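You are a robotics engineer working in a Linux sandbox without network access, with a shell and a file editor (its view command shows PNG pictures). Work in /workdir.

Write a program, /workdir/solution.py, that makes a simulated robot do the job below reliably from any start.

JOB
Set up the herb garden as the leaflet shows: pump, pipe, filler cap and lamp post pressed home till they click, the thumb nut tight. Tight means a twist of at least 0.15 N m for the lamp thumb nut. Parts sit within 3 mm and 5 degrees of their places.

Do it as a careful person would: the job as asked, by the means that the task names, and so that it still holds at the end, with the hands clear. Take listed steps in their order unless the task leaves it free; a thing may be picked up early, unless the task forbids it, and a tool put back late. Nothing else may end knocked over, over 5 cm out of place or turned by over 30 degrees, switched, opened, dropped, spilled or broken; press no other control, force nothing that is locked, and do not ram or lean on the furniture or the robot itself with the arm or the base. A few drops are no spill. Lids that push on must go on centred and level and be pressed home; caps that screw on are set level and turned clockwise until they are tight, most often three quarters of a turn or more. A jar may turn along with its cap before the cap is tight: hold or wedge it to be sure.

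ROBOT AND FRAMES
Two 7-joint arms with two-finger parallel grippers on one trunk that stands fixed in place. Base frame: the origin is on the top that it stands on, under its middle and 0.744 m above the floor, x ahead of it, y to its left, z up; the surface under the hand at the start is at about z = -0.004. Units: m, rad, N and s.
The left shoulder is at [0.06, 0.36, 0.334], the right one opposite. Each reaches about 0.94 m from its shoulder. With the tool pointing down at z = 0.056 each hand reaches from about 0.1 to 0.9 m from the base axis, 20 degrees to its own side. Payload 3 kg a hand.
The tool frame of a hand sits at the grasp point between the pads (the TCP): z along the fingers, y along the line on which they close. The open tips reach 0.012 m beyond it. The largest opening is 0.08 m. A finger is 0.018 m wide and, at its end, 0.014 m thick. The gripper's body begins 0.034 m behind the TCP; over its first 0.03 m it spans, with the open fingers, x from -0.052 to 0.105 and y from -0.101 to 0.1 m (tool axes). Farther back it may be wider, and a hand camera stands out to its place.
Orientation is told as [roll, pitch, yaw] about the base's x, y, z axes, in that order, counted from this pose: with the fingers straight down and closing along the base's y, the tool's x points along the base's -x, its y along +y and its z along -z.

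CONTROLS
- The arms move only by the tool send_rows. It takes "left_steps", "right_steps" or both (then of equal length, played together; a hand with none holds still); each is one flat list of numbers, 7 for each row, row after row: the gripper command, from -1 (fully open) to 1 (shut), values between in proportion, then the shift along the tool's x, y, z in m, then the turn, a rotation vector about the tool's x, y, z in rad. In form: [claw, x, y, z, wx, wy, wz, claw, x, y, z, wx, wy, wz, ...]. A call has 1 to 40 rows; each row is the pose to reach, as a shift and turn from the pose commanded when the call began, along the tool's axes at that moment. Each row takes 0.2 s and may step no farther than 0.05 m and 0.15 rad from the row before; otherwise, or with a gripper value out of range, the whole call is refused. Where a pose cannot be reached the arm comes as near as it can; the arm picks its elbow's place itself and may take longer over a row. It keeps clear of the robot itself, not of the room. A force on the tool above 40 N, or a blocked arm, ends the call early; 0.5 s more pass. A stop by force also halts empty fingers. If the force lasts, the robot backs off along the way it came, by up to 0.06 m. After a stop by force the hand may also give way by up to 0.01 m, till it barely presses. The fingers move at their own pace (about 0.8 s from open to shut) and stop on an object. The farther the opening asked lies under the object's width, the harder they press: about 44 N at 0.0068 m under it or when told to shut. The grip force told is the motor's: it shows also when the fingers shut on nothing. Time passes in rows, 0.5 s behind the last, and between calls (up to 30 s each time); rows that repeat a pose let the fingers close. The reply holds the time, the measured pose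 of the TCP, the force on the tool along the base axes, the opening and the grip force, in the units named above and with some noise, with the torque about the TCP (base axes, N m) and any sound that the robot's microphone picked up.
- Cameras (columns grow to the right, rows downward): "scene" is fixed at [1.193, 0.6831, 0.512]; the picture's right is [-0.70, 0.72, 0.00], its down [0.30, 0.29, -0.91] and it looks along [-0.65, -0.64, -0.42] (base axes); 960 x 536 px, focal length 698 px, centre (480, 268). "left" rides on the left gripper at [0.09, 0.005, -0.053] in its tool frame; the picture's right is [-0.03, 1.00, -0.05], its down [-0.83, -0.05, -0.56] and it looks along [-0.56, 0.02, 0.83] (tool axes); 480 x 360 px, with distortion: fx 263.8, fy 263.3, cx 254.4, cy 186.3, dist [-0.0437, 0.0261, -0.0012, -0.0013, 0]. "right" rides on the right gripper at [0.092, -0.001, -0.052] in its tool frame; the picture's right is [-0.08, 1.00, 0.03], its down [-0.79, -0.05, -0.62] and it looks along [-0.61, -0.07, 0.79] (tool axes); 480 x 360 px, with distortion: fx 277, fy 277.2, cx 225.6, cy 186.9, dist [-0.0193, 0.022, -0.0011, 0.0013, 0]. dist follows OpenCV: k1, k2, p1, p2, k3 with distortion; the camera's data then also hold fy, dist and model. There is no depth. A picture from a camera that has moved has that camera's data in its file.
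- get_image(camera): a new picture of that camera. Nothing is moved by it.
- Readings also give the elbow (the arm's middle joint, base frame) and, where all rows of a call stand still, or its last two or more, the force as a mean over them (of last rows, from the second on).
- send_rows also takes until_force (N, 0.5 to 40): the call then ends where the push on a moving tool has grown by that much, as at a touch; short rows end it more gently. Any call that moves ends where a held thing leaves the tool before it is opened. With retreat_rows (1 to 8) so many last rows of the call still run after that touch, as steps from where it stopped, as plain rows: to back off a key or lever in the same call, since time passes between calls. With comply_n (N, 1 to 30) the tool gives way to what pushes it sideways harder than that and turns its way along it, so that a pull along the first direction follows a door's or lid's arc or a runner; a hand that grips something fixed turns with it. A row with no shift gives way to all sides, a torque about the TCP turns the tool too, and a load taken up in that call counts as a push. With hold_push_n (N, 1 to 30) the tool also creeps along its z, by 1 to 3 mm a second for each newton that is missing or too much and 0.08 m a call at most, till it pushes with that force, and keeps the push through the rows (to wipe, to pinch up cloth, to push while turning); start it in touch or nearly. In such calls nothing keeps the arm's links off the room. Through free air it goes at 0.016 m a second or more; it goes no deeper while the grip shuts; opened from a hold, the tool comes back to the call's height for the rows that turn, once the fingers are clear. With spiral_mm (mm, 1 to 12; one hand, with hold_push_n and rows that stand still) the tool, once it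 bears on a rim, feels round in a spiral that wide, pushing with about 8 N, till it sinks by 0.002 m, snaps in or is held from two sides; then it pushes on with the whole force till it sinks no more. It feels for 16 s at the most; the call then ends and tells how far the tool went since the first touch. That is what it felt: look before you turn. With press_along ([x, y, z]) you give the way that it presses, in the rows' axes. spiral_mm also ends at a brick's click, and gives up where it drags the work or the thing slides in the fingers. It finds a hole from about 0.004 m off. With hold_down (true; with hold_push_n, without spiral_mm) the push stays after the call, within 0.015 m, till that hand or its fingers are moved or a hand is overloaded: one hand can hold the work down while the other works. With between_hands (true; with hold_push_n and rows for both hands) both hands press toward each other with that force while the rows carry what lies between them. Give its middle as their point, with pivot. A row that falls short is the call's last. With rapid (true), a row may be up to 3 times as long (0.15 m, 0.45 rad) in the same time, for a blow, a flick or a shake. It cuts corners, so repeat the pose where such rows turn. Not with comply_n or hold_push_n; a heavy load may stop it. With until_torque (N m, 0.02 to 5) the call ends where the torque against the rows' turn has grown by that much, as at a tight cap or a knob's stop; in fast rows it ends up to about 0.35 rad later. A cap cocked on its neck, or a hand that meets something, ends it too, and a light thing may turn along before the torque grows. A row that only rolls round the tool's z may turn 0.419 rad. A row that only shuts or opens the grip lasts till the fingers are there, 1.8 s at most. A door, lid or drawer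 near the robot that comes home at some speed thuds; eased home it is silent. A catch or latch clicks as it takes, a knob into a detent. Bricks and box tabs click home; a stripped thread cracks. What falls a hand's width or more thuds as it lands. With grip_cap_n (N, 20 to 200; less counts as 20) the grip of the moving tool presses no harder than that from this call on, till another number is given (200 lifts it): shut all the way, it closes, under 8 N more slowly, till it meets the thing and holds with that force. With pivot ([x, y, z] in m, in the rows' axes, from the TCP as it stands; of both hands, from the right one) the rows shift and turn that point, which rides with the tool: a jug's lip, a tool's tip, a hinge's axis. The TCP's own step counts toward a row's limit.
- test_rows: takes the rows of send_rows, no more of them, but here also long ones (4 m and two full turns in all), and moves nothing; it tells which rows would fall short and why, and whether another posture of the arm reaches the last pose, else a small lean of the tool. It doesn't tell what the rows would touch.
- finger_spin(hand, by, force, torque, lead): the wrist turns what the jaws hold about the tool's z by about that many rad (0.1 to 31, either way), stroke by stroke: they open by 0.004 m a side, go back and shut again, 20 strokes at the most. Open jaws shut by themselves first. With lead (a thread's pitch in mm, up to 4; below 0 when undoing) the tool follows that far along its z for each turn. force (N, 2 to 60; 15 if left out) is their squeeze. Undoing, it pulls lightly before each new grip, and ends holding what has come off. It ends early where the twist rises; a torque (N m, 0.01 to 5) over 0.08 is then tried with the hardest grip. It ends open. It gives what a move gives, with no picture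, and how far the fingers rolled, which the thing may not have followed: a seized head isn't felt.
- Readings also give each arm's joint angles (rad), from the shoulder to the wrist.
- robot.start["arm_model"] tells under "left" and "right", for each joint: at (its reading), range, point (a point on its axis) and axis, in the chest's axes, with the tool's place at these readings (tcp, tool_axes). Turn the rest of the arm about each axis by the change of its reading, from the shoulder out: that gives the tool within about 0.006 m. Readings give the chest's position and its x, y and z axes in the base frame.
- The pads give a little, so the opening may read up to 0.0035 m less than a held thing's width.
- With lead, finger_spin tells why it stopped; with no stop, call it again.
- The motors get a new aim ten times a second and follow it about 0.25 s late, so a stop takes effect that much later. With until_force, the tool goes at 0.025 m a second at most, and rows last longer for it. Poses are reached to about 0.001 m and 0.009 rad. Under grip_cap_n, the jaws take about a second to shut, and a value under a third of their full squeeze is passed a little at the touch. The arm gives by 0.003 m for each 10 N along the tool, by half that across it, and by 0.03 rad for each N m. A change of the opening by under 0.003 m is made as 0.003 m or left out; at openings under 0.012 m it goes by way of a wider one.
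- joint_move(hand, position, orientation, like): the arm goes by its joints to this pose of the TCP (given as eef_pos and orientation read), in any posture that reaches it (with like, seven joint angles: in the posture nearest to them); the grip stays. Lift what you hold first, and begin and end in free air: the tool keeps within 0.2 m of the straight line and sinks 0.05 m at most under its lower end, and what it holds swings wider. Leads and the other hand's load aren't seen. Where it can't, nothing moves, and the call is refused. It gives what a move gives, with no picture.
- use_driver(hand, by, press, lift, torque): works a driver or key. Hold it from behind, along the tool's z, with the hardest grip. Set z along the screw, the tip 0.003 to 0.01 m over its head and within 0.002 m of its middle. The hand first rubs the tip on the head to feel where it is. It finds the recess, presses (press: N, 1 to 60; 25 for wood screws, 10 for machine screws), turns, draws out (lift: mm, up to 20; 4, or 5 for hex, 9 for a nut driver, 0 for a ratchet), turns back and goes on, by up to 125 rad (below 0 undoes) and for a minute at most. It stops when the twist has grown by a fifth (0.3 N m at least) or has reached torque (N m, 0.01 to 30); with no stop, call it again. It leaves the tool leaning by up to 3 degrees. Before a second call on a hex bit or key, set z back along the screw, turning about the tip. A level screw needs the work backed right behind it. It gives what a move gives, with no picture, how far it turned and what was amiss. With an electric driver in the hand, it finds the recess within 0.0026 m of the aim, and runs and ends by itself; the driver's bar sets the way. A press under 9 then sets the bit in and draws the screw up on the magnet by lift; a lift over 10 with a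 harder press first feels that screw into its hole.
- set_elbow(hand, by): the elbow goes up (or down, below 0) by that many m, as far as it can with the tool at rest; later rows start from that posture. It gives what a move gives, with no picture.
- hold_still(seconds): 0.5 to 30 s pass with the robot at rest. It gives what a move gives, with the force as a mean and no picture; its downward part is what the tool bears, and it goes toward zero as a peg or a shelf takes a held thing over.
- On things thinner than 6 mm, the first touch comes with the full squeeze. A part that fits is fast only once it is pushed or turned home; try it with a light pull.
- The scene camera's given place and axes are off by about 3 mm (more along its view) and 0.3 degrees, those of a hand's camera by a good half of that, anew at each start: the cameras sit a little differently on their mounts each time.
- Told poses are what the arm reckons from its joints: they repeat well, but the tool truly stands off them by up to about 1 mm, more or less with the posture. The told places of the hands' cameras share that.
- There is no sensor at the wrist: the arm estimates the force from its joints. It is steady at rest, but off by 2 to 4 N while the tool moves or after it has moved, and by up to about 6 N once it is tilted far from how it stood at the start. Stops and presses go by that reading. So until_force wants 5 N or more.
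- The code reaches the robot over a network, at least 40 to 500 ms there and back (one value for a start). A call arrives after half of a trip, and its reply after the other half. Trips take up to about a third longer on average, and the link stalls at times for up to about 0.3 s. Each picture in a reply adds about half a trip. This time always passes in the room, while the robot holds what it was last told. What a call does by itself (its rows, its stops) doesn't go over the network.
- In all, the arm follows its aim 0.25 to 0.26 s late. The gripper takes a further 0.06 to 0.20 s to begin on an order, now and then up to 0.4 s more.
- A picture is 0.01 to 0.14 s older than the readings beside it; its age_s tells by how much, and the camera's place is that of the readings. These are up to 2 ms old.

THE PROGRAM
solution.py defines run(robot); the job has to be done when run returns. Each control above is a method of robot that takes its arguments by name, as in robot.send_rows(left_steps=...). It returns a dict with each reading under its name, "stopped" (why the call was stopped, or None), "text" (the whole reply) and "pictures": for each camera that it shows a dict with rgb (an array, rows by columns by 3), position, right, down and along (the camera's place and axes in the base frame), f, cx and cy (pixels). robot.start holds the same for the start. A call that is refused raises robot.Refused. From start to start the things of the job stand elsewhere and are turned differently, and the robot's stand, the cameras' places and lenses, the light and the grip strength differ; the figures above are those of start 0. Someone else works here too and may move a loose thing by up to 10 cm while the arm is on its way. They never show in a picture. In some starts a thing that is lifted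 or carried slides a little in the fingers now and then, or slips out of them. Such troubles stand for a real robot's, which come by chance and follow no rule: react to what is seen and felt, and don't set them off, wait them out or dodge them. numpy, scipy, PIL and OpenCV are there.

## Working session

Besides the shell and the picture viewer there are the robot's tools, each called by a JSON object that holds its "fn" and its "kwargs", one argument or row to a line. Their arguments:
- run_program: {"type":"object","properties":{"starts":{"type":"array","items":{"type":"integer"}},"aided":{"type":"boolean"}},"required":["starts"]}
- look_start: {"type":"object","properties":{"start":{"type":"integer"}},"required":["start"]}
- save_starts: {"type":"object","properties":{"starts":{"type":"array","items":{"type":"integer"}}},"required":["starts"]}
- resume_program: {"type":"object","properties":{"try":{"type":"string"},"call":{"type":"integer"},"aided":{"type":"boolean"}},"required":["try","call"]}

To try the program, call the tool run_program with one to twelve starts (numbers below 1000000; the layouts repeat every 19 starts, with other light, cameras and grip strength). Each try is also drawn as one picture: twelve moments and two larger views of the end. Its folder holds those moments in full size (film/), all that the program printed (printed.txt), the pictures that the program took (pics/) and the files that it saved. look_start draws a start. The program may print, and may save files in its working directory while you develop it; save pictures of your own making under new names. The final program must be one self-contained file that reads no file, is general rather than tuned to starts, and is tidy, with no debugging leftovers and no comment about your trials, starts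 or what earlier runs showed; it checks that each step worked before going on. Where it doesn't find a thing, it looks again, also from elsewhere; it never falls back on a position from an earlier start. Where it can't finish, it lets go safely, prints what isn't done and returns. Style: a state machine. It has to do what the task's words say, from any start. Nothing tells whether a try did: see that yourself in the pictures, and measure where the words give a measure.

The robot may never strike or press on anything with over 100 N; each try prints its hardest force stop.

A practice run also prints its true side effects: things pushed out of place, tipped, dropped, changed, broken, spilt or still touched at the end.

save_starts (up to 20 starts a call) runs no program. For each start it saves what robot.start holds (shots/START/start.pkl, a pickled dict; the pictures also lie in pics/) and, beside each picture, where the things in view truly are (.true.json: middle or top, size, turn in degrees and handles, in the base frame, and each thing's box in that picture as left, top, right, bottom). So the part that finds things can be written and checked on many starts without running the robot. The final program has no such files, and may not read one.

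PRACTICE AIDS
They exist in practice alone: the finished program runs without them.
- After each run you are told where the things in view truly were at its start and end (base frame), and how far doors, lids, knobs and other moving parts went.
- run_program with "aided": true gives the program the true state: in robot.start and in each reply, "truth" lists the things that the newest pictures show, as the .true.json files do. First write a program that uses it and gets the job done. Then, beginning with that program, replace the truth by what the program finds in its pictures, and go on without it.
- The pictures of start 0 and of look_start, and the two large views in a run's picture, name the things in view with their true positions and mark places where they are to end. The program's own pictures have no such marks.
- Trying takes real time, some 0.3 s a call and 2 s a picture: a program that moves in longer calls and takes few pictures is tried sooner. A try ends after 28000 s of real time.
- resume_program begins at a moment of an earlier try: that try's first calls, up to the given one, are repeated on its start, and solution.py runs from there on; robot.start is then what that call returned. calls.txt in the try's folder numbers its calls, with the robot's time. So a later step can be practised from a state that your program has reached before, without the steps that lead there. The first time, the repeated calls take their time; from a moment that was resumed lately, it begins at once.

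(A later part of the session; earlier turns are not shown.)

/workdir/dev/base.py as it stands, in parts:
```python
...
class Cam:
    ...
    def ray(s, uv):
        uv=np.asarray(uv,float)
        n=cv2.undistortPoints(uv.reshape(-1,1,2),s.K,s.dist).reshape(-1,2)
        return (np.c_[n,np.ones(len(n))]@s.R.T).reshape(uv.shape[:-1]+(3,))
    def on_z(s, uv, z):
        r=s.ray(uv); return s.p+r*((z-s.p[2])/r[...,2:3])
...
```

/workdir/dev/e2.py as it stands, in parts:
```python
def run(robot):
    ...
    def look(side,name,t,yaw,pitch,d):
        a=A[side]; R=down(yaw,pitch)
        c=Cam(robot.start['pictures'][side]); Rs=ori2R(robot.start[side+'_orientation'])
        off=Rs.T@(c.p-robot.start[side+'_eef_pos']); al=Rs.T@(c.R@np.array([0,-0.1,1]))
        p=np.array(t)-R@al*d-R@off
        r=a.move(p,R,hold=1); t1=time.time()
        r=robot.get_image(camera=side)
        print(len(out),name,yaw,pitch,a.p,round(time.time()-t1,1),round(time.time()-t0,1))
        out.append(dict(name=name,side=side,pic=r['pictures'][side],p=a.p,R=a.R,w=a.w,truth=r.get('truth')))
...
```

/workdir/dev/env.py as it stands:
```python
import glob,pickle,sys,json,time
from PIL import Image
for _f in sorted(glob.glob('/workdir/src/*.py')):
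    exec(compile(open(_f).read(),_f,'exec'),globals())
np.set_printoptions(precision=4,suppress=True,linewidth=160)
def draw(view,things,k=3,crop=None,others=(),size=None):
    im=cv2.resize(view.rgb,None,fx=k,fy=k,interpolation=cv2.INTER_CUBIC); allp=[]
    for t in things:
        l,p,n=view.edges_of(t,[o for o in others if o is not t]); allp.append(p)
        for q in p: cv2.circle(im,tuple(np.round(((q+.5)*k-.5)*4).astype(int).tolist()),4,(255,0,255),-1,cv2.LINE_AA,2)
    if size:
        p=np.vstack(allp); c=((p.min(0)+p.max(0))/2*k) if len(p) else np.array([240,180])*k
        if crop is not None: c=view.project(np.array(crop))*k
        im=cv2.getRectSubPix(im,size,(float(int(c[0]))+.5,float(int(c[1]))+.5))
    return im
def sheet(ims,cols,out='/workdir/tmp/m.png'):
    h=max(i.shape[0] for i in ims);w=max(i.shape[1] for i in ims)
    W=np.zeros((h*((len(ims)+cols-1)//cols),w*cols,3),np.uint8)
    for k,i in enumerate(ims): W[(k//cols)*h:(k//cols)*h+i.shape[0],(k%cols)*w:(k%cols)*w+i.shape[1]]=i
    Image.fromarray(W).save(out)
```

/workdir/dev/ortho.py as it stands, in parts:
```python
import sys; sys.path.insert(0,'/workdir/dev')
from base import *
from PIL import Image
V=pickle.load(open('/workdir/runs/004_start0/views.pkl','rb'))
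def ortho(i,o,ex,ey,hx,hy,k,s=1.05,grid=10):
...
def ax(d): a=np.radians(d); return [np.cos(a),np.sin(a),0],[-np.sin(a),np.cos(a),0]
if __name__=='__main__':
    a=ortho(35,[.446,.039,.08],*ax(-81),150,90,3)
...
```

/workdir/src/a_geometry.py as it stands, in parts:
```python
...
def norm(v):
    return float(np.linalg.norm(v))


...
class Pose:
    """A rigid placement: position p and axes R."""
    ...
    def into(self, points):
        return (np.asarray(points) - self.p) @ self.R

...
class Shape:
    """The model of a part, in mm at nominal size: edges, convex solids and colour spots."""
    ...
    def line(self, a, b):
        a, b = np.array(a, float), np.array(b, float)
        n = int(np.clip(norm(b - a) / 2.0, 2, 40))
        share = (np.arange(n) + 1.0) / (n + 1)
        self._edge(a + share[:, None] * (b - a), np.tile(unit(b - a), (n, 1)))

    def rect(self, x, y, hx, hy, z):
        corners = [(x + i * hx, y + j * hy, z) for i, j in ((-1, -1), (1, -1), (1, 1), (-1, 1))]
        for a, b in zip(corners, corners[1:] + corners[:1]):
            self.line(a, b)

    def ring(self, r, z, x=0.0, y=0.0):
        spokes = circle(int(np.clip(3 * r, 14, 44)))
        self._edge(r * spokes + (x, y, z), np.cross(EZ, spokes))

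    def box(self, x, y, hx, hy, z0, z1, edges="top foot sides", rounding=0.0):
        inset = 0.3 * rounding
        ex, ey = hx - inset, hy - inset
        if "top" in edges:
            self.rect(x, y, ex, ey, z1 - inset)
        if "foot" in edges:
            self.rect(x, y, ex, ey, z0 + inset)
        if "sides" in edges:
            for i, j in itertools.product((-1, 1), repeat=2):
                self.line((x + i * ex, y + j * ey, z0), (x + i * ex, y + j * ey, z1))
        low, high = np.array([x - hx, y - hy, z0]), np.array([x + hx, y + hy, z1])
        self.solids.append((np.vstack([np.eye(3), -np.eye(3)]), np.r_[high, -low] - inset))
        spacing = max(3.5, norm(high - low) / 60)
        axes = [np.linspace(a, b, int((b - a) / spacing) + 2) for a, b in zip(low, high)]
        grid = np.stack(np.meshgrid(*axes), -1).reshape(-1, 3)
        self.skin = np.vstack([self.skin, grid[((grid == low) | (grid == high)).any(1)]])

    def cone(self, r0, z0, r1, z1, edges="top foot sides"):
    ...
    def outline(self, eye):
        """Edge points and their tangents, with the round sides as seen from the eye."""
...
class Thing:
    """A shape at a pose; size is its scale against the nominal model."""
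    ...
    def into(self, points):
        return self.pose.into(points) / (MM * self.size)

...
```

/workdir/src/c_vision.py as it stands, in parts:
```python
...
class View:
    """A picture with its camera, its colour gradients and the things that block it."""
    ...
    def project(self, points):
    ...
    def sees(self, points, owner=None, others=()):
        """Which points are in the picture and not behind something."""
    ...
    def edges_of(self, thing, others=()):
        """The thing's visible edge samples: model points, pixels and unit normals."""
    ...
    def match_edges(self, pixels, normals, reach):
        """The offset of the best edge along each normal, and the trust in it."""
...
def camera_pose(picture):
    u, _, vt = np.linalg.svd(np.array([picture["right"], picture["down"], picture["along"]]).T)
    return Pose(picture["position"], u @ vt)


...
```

View /workdir/tmp/m.png

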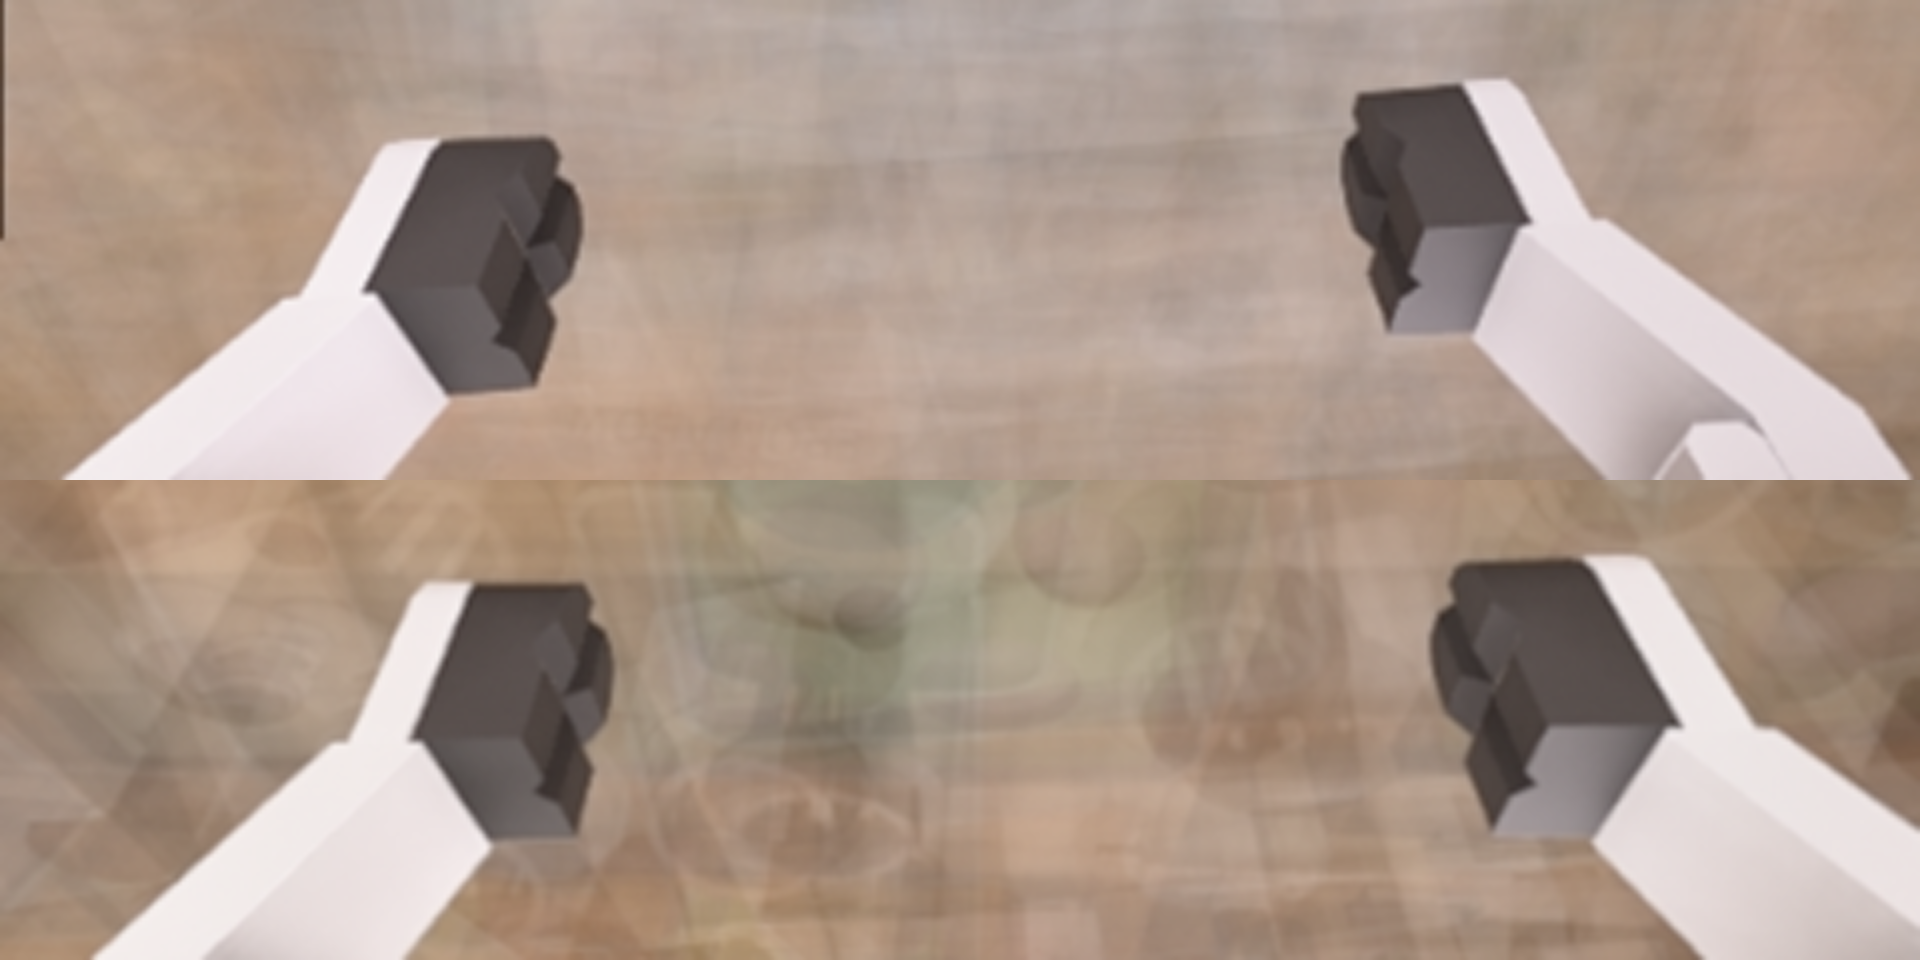

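```bash
cd /workdir; cat > dev/shapefit.py <<'EOF'
import sys; sys.path.insert(0,'/workdir/dev')
from env import *
from scipy.optimize import least_squares
V=pickle.load(open('/workdir/runs/004_start0/views.pkl','rb'))
ST=pickle.load(open('/workdir/shots/0/start.pkl','rb'))
def toolpose(r,side): return Pose(r[side+'_eef_pos'],Rotation.from_euler('xyz',r[side+'_orientation']).as_matrix()@FINGERS_DOWN)
MOUNT={}
for k in SIDES:
    ms=[Pose(v['p'],v['R']).inv()@camera_pose(v['pic']) for v in V if v['side']==k]
    MOUNT[k]=Pose(np.median([m.p for m in ms],0),Rotation.from_matrix([m.R for m in ms]).mean().as_matrix())
fs=Shape()
for g in(-1,1):
    fs.box(0,g*47.5,9.5,8,-7,13,''); fs.box(0,g*56,11,12,-40,-6,'')
views=[View(v['pic']) for v in V]
for w,v in zip(views,V):
    w.side=v['side']; w.tool=w.pose@MOUNT[w.side].inv(); w.blockers=[Thing('f',w.tool,1,fs)]
def setcal(cal):
    for w in views:
        c=cal[w.side]; m=MOUNT[w.side]; w.pose=w.tool@Pose(m.p+c[:3]*MM,rot(c[3:]*MM)@m.R)
S=1.05
def tank(p):
    s=Shape(); hx,hy,h=p['hx'],p['hy'],p['h']
    s.rect(0,0,hx,hy,h)
    for g in(-1,1):
        s.box(g*(hx-4),0,4,hy,0,h,''); s.box(0,g*(hy-4),hx,4,0,h,'')
    y=p['sy']; s.box(0,(hy+y)/2,p['sx'],(y-hy)/2,10,h,'')
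    s.line((-p['sx'],y,p['sh']),(p['sx'],y,p['sh']))
    for g in(-1,1): s.line((g*p['sx'],hy,p['sh']),(g*p['sx'],y,p['sh']))
    s.rect(0,p['cy'],p['ix'],p['iy'],p['iz'])
    s.rect(p['px'],p['py'],p['phx'],p['phy'],p['pz'])
    return s
def deck(p):
    s=Shape(); t=p['t']; s.box(0,0,p['hx'],p['hy'],0,t,'top')
    for k in(-1.5,-.5,.5,1.5): s.ring(p['r'],t,k*p['pitch'],p['y'])
    for n in 'gpc': s.ring(p[n+'r'],t,p[n+'x'],p[n+'y'])
    s.box(0,p['ty'],p['thx'],p['thy'],t,p['th'],'top sides',2)
    return s
def lamp(p):
    s=Shape(); s.box(0,0,p['cx'],p['cy'],0,p['ch'],'top sides'); s.rect(0,0,p['ix'],p['iy'],p['ch'])
    s.box(0,p['by'],p['bx'],p['bhy'],p['b0'],p['bh'],'top',3); s.ring(p['dot'],p['bh'],0,p['doty'])
    for g in(-1,1): s.line((g*p['ax'],-20,p['ah']),(g*p['ax'],-75,p['ah']))
    return s
def pump(p):
    s=Shape(); s.box(0,0,p['hx'],p['hy'],0,p['h'],rounding=3); s.cone(p['r'],p['h'],p['r'],p['nh'],'top sides'); return s
def pipe(p):
    s=Shape(); s.cone(p['R'],0,p['R'],p['h1']); s.cone(p['R'],p['h1'],p['r'],p['h1']+4,''); s.cone(p['r'],p['h1']+4,p['r'],p['h'],'top sides'); return s
def cap(p):
    s=Shape(); s.cone(p['R'],p['h1'],p['R'],p['h']); return s
def nut(p):
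    s=Shape(); s.cone(p['R'],0,p['R'],p['h']); return s
def gauge(p):
    s=Shape(); s.cone(p['r'],0,p['r'],p['h1'],'foot sides'); s.cone(p['R'],p['h1'],p['R'],p['h']); return s
def sleeve(p):
    s=Shape(); s.cone(p['R'],0,p['R'],p['h']); s.ring(p['r'],p['h']); return s
def plug(p):
    s=Shape(); s.cone(p['r'],0,p['R'],p['h']); s.ring(p['dot'],p['h']); return s
def dome(p):
    s=Shape(); s.cone(p['r'],0,p['R'],p['h']); return s
def pot(p):
    s=Shape(); s.cone(p['r0'],0,p['r1'],p['z1'],'foot sides'); s.cone(p['R'],p['z1'],p['R'],p['z2'],'top foot'); s.cone(p['R'],p['z2'],p['r3'],p['h'],'top'); s.ring(p['ri'],p['h']); return s
def post(p):
    s=Shape(); s.box(0,0,p['hx'],p['hy'],0,p['l']); s.box(0,0,p['tx'],p['ty'],p['l'],p['tl'],'top sides'); s.cone(p['r'],p['tl'],p['r'],p['sl'],'top sides'); return s
def P(x,y,z,yaw=0): return Pose((x,y,z),rot(EZ*np.radians(yaw)))
OB=dict(
 tank=[tank,dict(hx=140,hy=63.5,h=80,sx=18.3,sy=94,sh=80,cy=78.5,ix=11.2,iy=9,iz=77,px=-55,py=34,phx=23.5,phy=20,pz=10),[P(.4312,.0367,-.004,-81.4)],list(range(32,44))],
 deck=[deck,dict(hx=133,hy=56.7,t=4.5,r=19.3,pitch=63,y=-21,gr=9,gx=-106,gy=33,pr=8.3,px=-55.5,py=32,cr=13.2,cx=96,cy=32,ty=14,thx=20,thy=4,th=28.4),[P(.511,-.349,0,1.6)],[44,45,46,47,48,51]],
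 lamp=[lamp,dict(cx=17.5,cy=16.3,ch=21.3,ix=7.5,iy=6.3,by=-101,bx=106,bhy=23.5,b0=0,bh=15,dot=6,doty=-101,ax=12,ah=19),[P(.498,.349,0,177)],list(range(12,20))+[28,29,30,31]],
 pump=[pump,dict(hx=22,hy=19,h=42,r=4.5,nh=51),[P(.602,.369,0,119)],list(range(12))],
 pipe=[pipe,dict(R=9.5,h1=13,r=6,h=44),[P(.578,.312,0)],list(range(8))],
 cap=[cap,dict(R=17,h1=8,h=20),[P(.648,.408,0)],[0,1,2,3,8,9,10,11]],
 nut=[nut,dict(R=14,h=12),[P(.469,.408,0)],[12,13,14,15,16,17]],
 gauge=[gauge,dict(r=8.5,h1=59,R=12.3,h=74),[P(.684,.265,0)],[24,25,26,27,5,6]],
 sleeve=[sleeve,dict(r=9.5,R=17,h=27),[P(.670,.297,0)],[0,1,3,5,6,7,24,25,26,27]],
 plug=[plug,dict(r=10,R=12.5,h=59,dot=3.5),[P(.609,-.155,0),P(.522,-.172,0)],[48,49,50,51]],
 pot=[pot,dict(r0=14,r1=18,z1=40,R=24.5,z2=43,r3=19.5,h=49.5,ri=16.5),[P(.626,-.209,0),P(.56,-.221,0)],[45,46,48,49,50,51]],
 dome=[dome,dict(r=23.3,R=22.5,h=36.5),[P(.636,-.079,0),P(.642,-.015,0),P(.659,.055,0)],[52,53,54,55]],
)
import os
if os.path.exists('/workdir/tmp/sf.pkl'):
    st,CAL=pickle.load(open('/workdir/tmp/sf.pkl','rb'))
    for k,(p,poses) in st.items():
        if k in OB and k not in sys.argv[2:]: OB[k][1].update({a:b for a,b in p.items() if a in OB[k][1]}); OB[k][2]=[Pose(*q) for q in poses]
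else: CAL={k:np.zeros(6) for k in SIDES}
setcal(CAL)
def show(names,n=4,size=(470,350)):
    ims=[]
    for k in names:
        f,p,poses,idx=OB[k]; th=[Thing(k,q,S,f(p)) for q in poses]
        for i in idx[:n]:
            l,px,_=views[i].edges_of(th[0]); ext=np.ptp(px,axis=0).max() if len(px) else 400
            ims.append(draw(views[i],th[:1],k=float(np.clip(300/ext,1,4)),size=size))
    sheet(ims,n)
def save(): pickle.dump(({k:(o[1],[(q.p,q.R) for q in o[2]]) for k,o in OB.items()},CAL),open('/workdir/tmp/sf.pkl','wb'))
def step(names,reach,calfree=True):
    cols={}; 
    def col(key): return cols.setdefault(key,len(cols))
    rows=[]
    for k in names:
        f,p,poses,idx=OB[k]; sh=f(p); shd={a:f({**p,a:p[a]+1e-4}) for a in p}
        for j,q in enumerate(poses):
            th=Thing(k,q,S,sh)
            for i in idx:
                w=views[i]; eye=th.into(w.pose.p); loc,tan=sh.outline(eye); seen=w.sees(th.out(loc),th)
                if seen.sum()<5: continue
                loc,px,nm=w.edges_of(th); off,tr=w.match_edges(px,nm,reach); X=th.out(loc)
                G=np.stack([((w.project(X+1e-6*e)-px)*nm).sum(1)*1e3 for e in np.eye(3)],1)
                J={}
                for a,s2 in shd.items():
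                    l2=s2.outline(eye)[0]
                    if len(l2)==len(seen): J[col((k,a))]=(G*(th.out(l2[seen])-X)).sum(1)*1e7
                for d in range(3): J[col((k,j,d))]=G[:,d]
                J[col((k,j,3))]=(G*np.cross(EZ,X-q.p)).sum(1)
                for d in range(3):
                    e=w.tool.R[:,d]; J[col((w.side,d))]=-G@e; J[col((w.side,3+d))]=-(G*np.cross(e,X-w.pose.p)).sum(1)
                    J[col(('v',i,d))]=G[:,d]
                rows.append((J,off,tr))
    N=sum(len(r[1]) for r in rows); A=np.zeros((N,len(cols))); b=np.concatenate([r[1] for r in rows]); t=np.concatenate([r[2] for r in rows]); n=0
    for J,off,tr in rows:
        for c,v in J.items(): A[n:n+len(off),c]=v
        n+=len(off)
    pri=np.full(len(cols),0.3); tgt=np.zeros(len(cols))
    for key,c in cols.items():
        if key[0] in SIDES: pri[c]=(3 if key[1]<3 else 1) if calfree else 1e8; tgt[c]=-CAL[key[0]][key[1]]*calfree
        elif key[0]=='v': pri[c]=300
        elif len(key)==3 and key[2]==2 and key[0]!='post': pri[c]=1e8
    x=np.zeros(len(cols))
    for it in range(5):
        r=b-A@x; w=t/(1+(r/max(.4,reach/(2+it)))**2)
        x=np.linalg.solve(A.T@(A*w[:,None])+np.diag(pri),A.T@(w*b)+pri*tgt)
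    for key,c in cols.items():
        if key[0] in SIDES: CAL[key[0]][key[1]]+=x[c]
        elif key[0]=='v': pass
        elif len(key)==2: OB[key[0]][1][key[1]]+=x[c]
        else:
            q=OB[key[0]][2][key[1]]
            if key[2]<3: q.p[key[2]]+=x[c]*MM
            else: q.R=rot(EZ*x[c]*MM)@q.R
    setcal(CAL); print('med',np.median(np.abs(b[t>0.2])).round(3),np.median(np.abs(r[t>0.2])).round(3),'view sd',np.std([x[c] for k,c in cols.items() if k[0]=='v']).round(2))
def report(names):
    print(CAL)
    for k in names: print(k,{a:round(float(b),1) for a,b in OB[k][1].items()},[(q.p,round(np.degrees(q.yaw),1)) for q in OB[k][2]])
if __name__=='__main__':
    for r in(8,6,4,3): step(['tank','deck','lamp','gauge','plug','dome'],r)
    for r in(12,8,6,4,3): step(list(OB),r,False)
    for r in(3,2,2,2): step(list(OB),r)
    report(OB); save(); show(['pump','pipe','cap','pot'])
EOF
python3 dev/shapefit.py
```

```text
med 1.509 0.281 view sd 0.03
med 0.307 0.257 view sd 0.03
med 0.274 0.236 view sd 0.03
med 0.256 0.228 view sd 0.03
med 0.616 0.427 view sd 0.05
med 0.418 0.349 view sd 0.04
med 0.362 0.322 view sd 0.04
med 0.335 0.294 view sd 0.04
med 0.315 0.281 view sd 0.03
med 0.308 0.277 view sd 0.03
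med 0.292 0.268 view sd 0.02
med 0.288 0.266 view sd 0.02
med 0.287 0.267 view sd 0.02
{'left': array([ 1.0555, -0.4293, -3.2033, -1.0902, -0.8218, -0.7784]), 'right': array([-0.3929,  0.5673,  0.6832,  0.6551, -3.6963, -1.2786])}
tank {'hx': 140.5, 'hy': 64.3, 'h': 80.0, 'sx': 18.4, 'sy': 94.7, 'sh': 80.3, 'cy': 78.5, 'ix': 11.2, 'iy': 9.0, 'iz': 77.0, 'px': -54.9, 'py': 33.4, 'phx': 24.0, 'phy': 20.7, 'pz': 15.0} [(array([ 0.4306,  0.0376, -0.004 ]), np.float64(-81.3))]
deck {'hx': 133.5, 'hy': 57.0, 't': 5.7, 'r': 19.7, 'pitch': 63.1, 'y': -22.3, 'gr': 9.2, 'gx': -106.9, 'gy': 32.6, 'pr': 8.4, 'px': -56.0, 'py': 31.6, 'cr': 13.3, 'cx': 96.6, 'cy': 31.5, 'ty': 17.0, 'thx': 18.0, 'thy': 4.5, 'th': 28.8} [(array([ 0.5113, -0.3483,  0.    ]), np.float64(1.7))]
lamp {'cx': 17.4, 'cy': 16.4, 'ch': 21.4, 'ix': 7.4, 'iy': 6.4, 'by': -101.3, 'bx': 107.0, 'bhy': 23.8, 'b0': 0.0, 'bh': 17.2, 'dot': 5.8, 'doty': -102.2, 'ax': 12.1, 'ah': 17.3} [(array([0.4975, 0.3499, 0.    ]), np.float64(177.0))]
pump {'hx': 22.5, 'hy': 18.5, 'h': 40.5, 'r': 4.6, 'nh': 50.1} [(array([0.602 , 0.3706, 0.    ]), np.float64(119.1))]
pipe {'R': 9.6, 'h1': 14.2, 'r': 5.8, 'h': 44.4} [(array([0.5766, 0.313 , 0.    ]), np.float64(0.0))]
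cap {'R': 17.1, 'h1': 9.0, 'h': 20.4} [(array([0.6415, 0.4079, 0.    ]), np.float64(0.0))]
nut {'R': 13.8, 'h': 15.5} [(array([ 0.4714,  0.4125, -0.    ]), np.float64(0.0))]
gauge {'r': 8.7, 'h1': 56.0, 'R': 12.1, 'h': 72.1} [(array([0.6841, 0.266 , 0.    ]), np.float64(-0.0))]
sleeve {'r': 9.3, 'R': 17.3, 'h': 30.4} [(array([0.6654, 0.2964, 0.    ]), np.float64(-0.0))]
plug {'r': 11.5, 'R': 13.0, 'h': 59.8, 'dot': 3.6} [(array([ 0.6092, -0.154 ,  0.    ]), np.float64(-0.0)), (array([ 0.5218, -0.1709,  0.    ]), np.float64(-0.0))]
pot {'r0': 15.5, 'r1': 18.5, 'z1': 41.5, 'R': 24.9, 'z2': 41.5, 'r3': 16.3, 'h': 50.0, 'ri': 16.3} [(array([ 0.6266, -0.2083,  0.    ]), np.float64(0.0)), (array([ 0.56, -0.22, -0.  ]), np.float64(0.0))]
dome {'r': 23.7, 'R': 23.7, 'h': 31.8} [(array([ 0.6363, -0.0783,  0.    ]), np.float64(0.0)), (array([ 0.642 , -0.0145,  0.    ]), np.float64(0.0)), (array([ 0.6592,  0.0559, -0.    ]), np.float64(0.0))]
```

View /workdir/tmp/m.png

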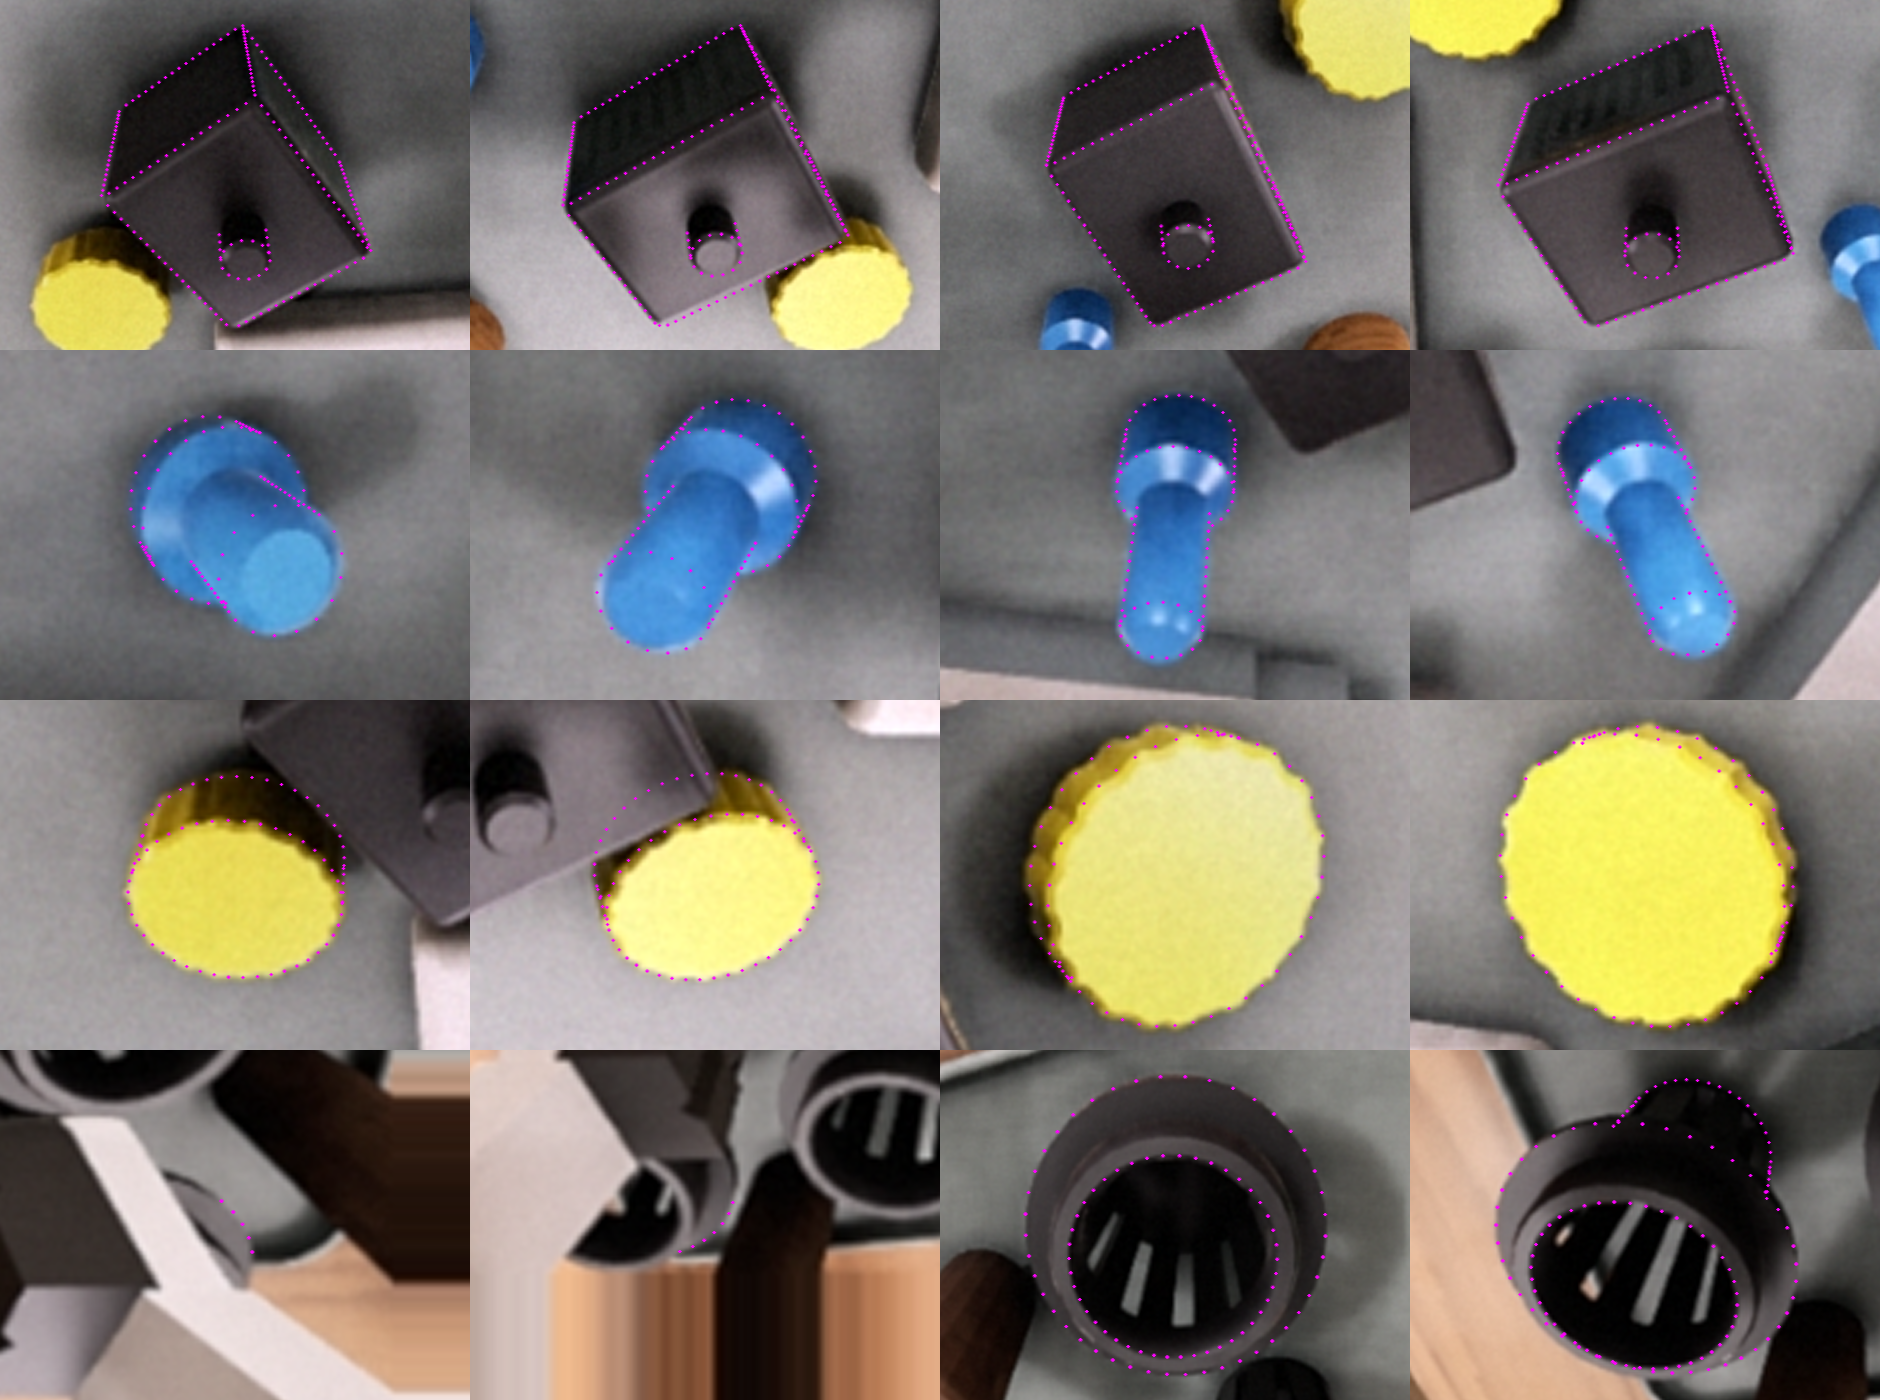

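```bash
cd /workdir; python3 - <<'EOF'
s=open('dev/shapefit.py').read()
s=s.replace("s.cone(p['R'],p['z1'],p['R'],p['z2'],'top foot'); s.cone(p['R'],p['z2'],p['r3'],p['h'],'top'); s.ring","s.cone(p['R'],p['z1'],p['R'],p['z2'],'top foot'); s.cone(p['r3'],p['z2'],p['r3'],p['h'],'top'); s.ring")
s=s.replace("z1=40,R=24.5,z2=43,r3=19.5,h=49.5,ri=16.5),[P(.626,-.209,0),P(.56,-.221,0)],[45,46,48,49,50,51]","z1=39,R=24.5,z2=42,r3=19.3,h=50,ri=16.3),[P(.6266,-.2083,0),P(.56,-.22,0)],[48,49,50,51]")
s=s.replace(" dome=[dome"," post=[post,dict(hx=11,hy=9,l=180,tx=7,ty=6,tl=198,r=3,sl=210),[Pose((0.421,0.277,0.0095),rot(EZ*np.radians(79))@rot(EX*np.pi/2))],[20,21,22,23,4,5,6,7,28,29,30,31,2,3]],\n dome=[dome")
s=s[:s.index("if __name__")]
open('dev/shapefit.py','w').write(s)
EOF
python3 - x pot <<'EOF'
import sys; sys.path.insert(0,'/workdir/dev')
from shapefit import *
from base import Cam
def onz(i,uv,z):
    w=views[i]; c=Cam(V[i]['pic']); c.p=w.pose.p; c.R=w.pose.R; return c.on_z([uv],z)[0]
a=onz(28,(315,253),.019); b=onz(28,(381,84),.019); print(a,b,norm(a-b)/S)
OB['post'][2]=[Pose((a[0],a[1],.0095),rot(EZ*(math.atan2(*(b-a)[1::-1])+np.pi/2))@rot(EX*np.pi/2))]
L=norm(a-b)/S*1e3; OB['post'][1].update(l=L,tl=L+18,sl=L+30)
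for r in(8,6,4,3,2,2): step(['post'],r,False)
for r in(2,2,2): step(['pot'],r,False)
report(['post','pot']); save()
ims=[]
def th(k): f,p,poses,idx=OB[k]; return Thing(k,poses[0],S,f(p))
for k,idx,c,z in[('post',[20,21,4,7],(0,0,190),3.5),('tank',[36,37,42,43],None,3),('dome',[52,53,54,55],(0,0,20),3)]:
    for i in idx:
        cc=c or ((0,78,80) if i<40 else(-55,33,10))
        ims.append(draw(views[i],[th(k)],k=z,size=(470,350),crop=th(k).out(cc)))
for k,i,c in[('deck',48,(0,15,15)),('deck',44,(0,15,15)),('gauge',25,(0,0,50)),('plug',50,(0,0,35))]:
    ims.append(draw(views[i],[th(k)],k=3,size=(470,350),crop=th(k).out(c)))
sheet(ims,4)
EOF
```

```text
[0.4185 0.2769 0.019 ] [0.5894 0.247  0.019 ] 0.16529367275345083
med 1.306 0.525 view sd 0.05
med 0.54 0.43 view sd 0.04
med 0.431 0.337 view sd 0.03
med 0.366 0.322 view sd 0.03
med 0.342 0.301 view sd 0.02
med 0.34 0.302 view sd 0.02
med 0.749 0.338 view sd 0.01
med 0.363 0.314 view sd 0.01
med 0.343 0.333 view sd 0.01
{'left': array([ 1.0555, -0.4293, -3.2033, -1.0902, -0.8218, -0.7784]), 'right': array([-0.3929,  0.5673,  0.6832,  0.6551, -3.6963, -1.2786])}
post {'hx': 11.3, 'hy': 5.9, 'l': 166.5, 'tx': 7.3, 'ty': 3.9, 'tl': 185.9, 'r': 1.6, 'sl': 198.9} [(array([0.4168, 0.2774, 0.0109]), np.float64(80.0))]
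pot {'r0': 15.5, 'r1': 18.8, 'z1': 39.4, 'R': 24.9, 'z2': 41.6, 'r3': 18.9, 'h': 50.0, 'ri': 16.3} [(array([ 0.6265, -0.2083,  0.    ]), np.float64(0.0)), (array([ 0.5599, -0.22  , -0.    ]), np.float64(-0.0))]
```

View /workdir/tmp/m.png

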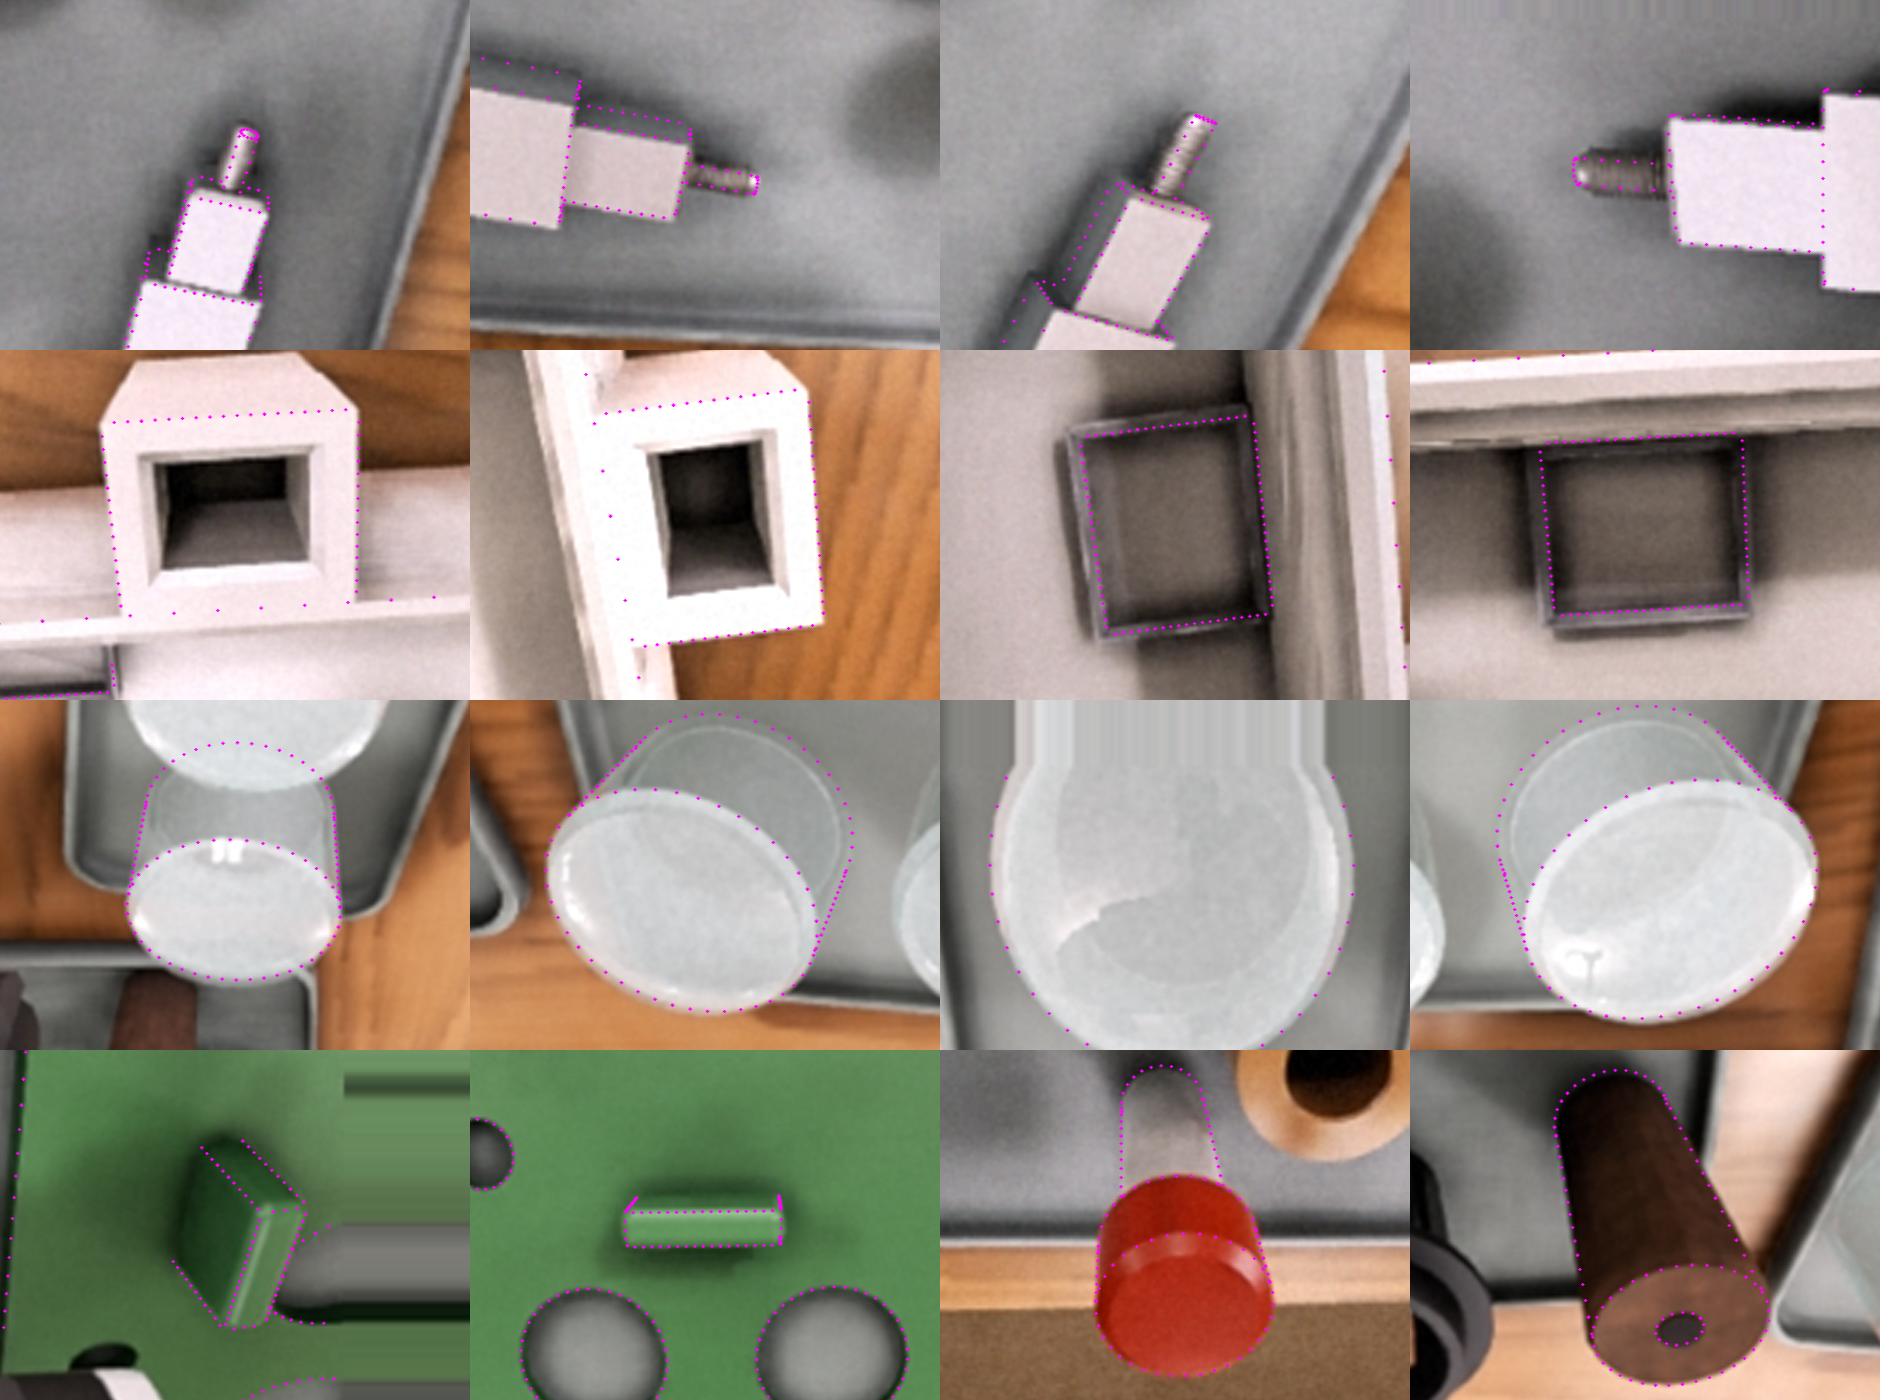

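```bash
cd /workdir; cat > dev/fingerfit.py <<'EOF'
import sys; sys.path.insert(0,'/workdir/dev')
from shapefit import *
from base import Cam
c=Cam(V[0]['pic']); m=views[0].tool.inv()@views[0].pose; c.p=m.p; c.R=m.R
def bp(u,v,x):
    r=c.ray([[(u+.5)/4-.5,(v+.5)/4-.5+240]])[0]; return ((c.p+r*(x*MM-c.p[0])/r[0])*1e3).round(1)
for n,u,v,x in [('A',441,140,8.75),('B',364,291,8.75),('C',448,394,-8.75),('D',536,385,-8.75),('E',548,137,8.75),('W1',384,148,8.75),('W2',300,296,8.75),('W3',283,299,8.75),('W4',62,479,10),('W5',449,402,-8.75),('W6',366,479,-10),
 ('A',1463,84,8.75),('B',1531,221,8.75),('C',1474,331,-8.75),('D',1388,331,-8.75),('E',1359,94,8.75),('W1',1520,88,8.75),('W2',1592,219,8.75),('W3',1606,219,8.75),('W4',1863,408,10),('W5',1473,339,-8.75),('W6',1616,479,-10),('W7',1912,479,10.5)]: print(n,bp(u,v,x),end='; ')
EOF
python3 dev/fingerfit.py
```

```text
A [  8.8 -48.9  10. ]; B [  8.8 -49.3  -5.1]; C [ -8.8 -48.3  -5.1]; D [ -8.8 -40.2  -4.8]; E [  8.8 -38.7   9.7]; W1 [  8.8 -54.1   9.4]; W2 [  8.8 -54.6  -5.2]; W3 [  8.8 -55.9  -5.4]; W4 [ 10.  -63.5 -18.7]; W5 [ -8.8 -47.9  -5.9]; W6 [-10.  -53.3 -11.5]; A [ 8.7 49.2  9.7]; B [ 8.8 49.3 -5.2]; C [-8.8 48.2 -5.4]; D [-8.8 40.1 -4.7]; E [ 8.8 38.8  9.4]; W1 [ 8.8 54.5  8.8]; W2 [ 8.8 54.6 -5.4]; W3 [ 8.8 55.8 -5.5]; W4 [ 10.   65.7 -22.2]; W5 [-8.8 47.8 -6.1]; W6 [-10.   55.7 -18.2]; W7 [ 10.5  65.3 -26.9]; 
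```

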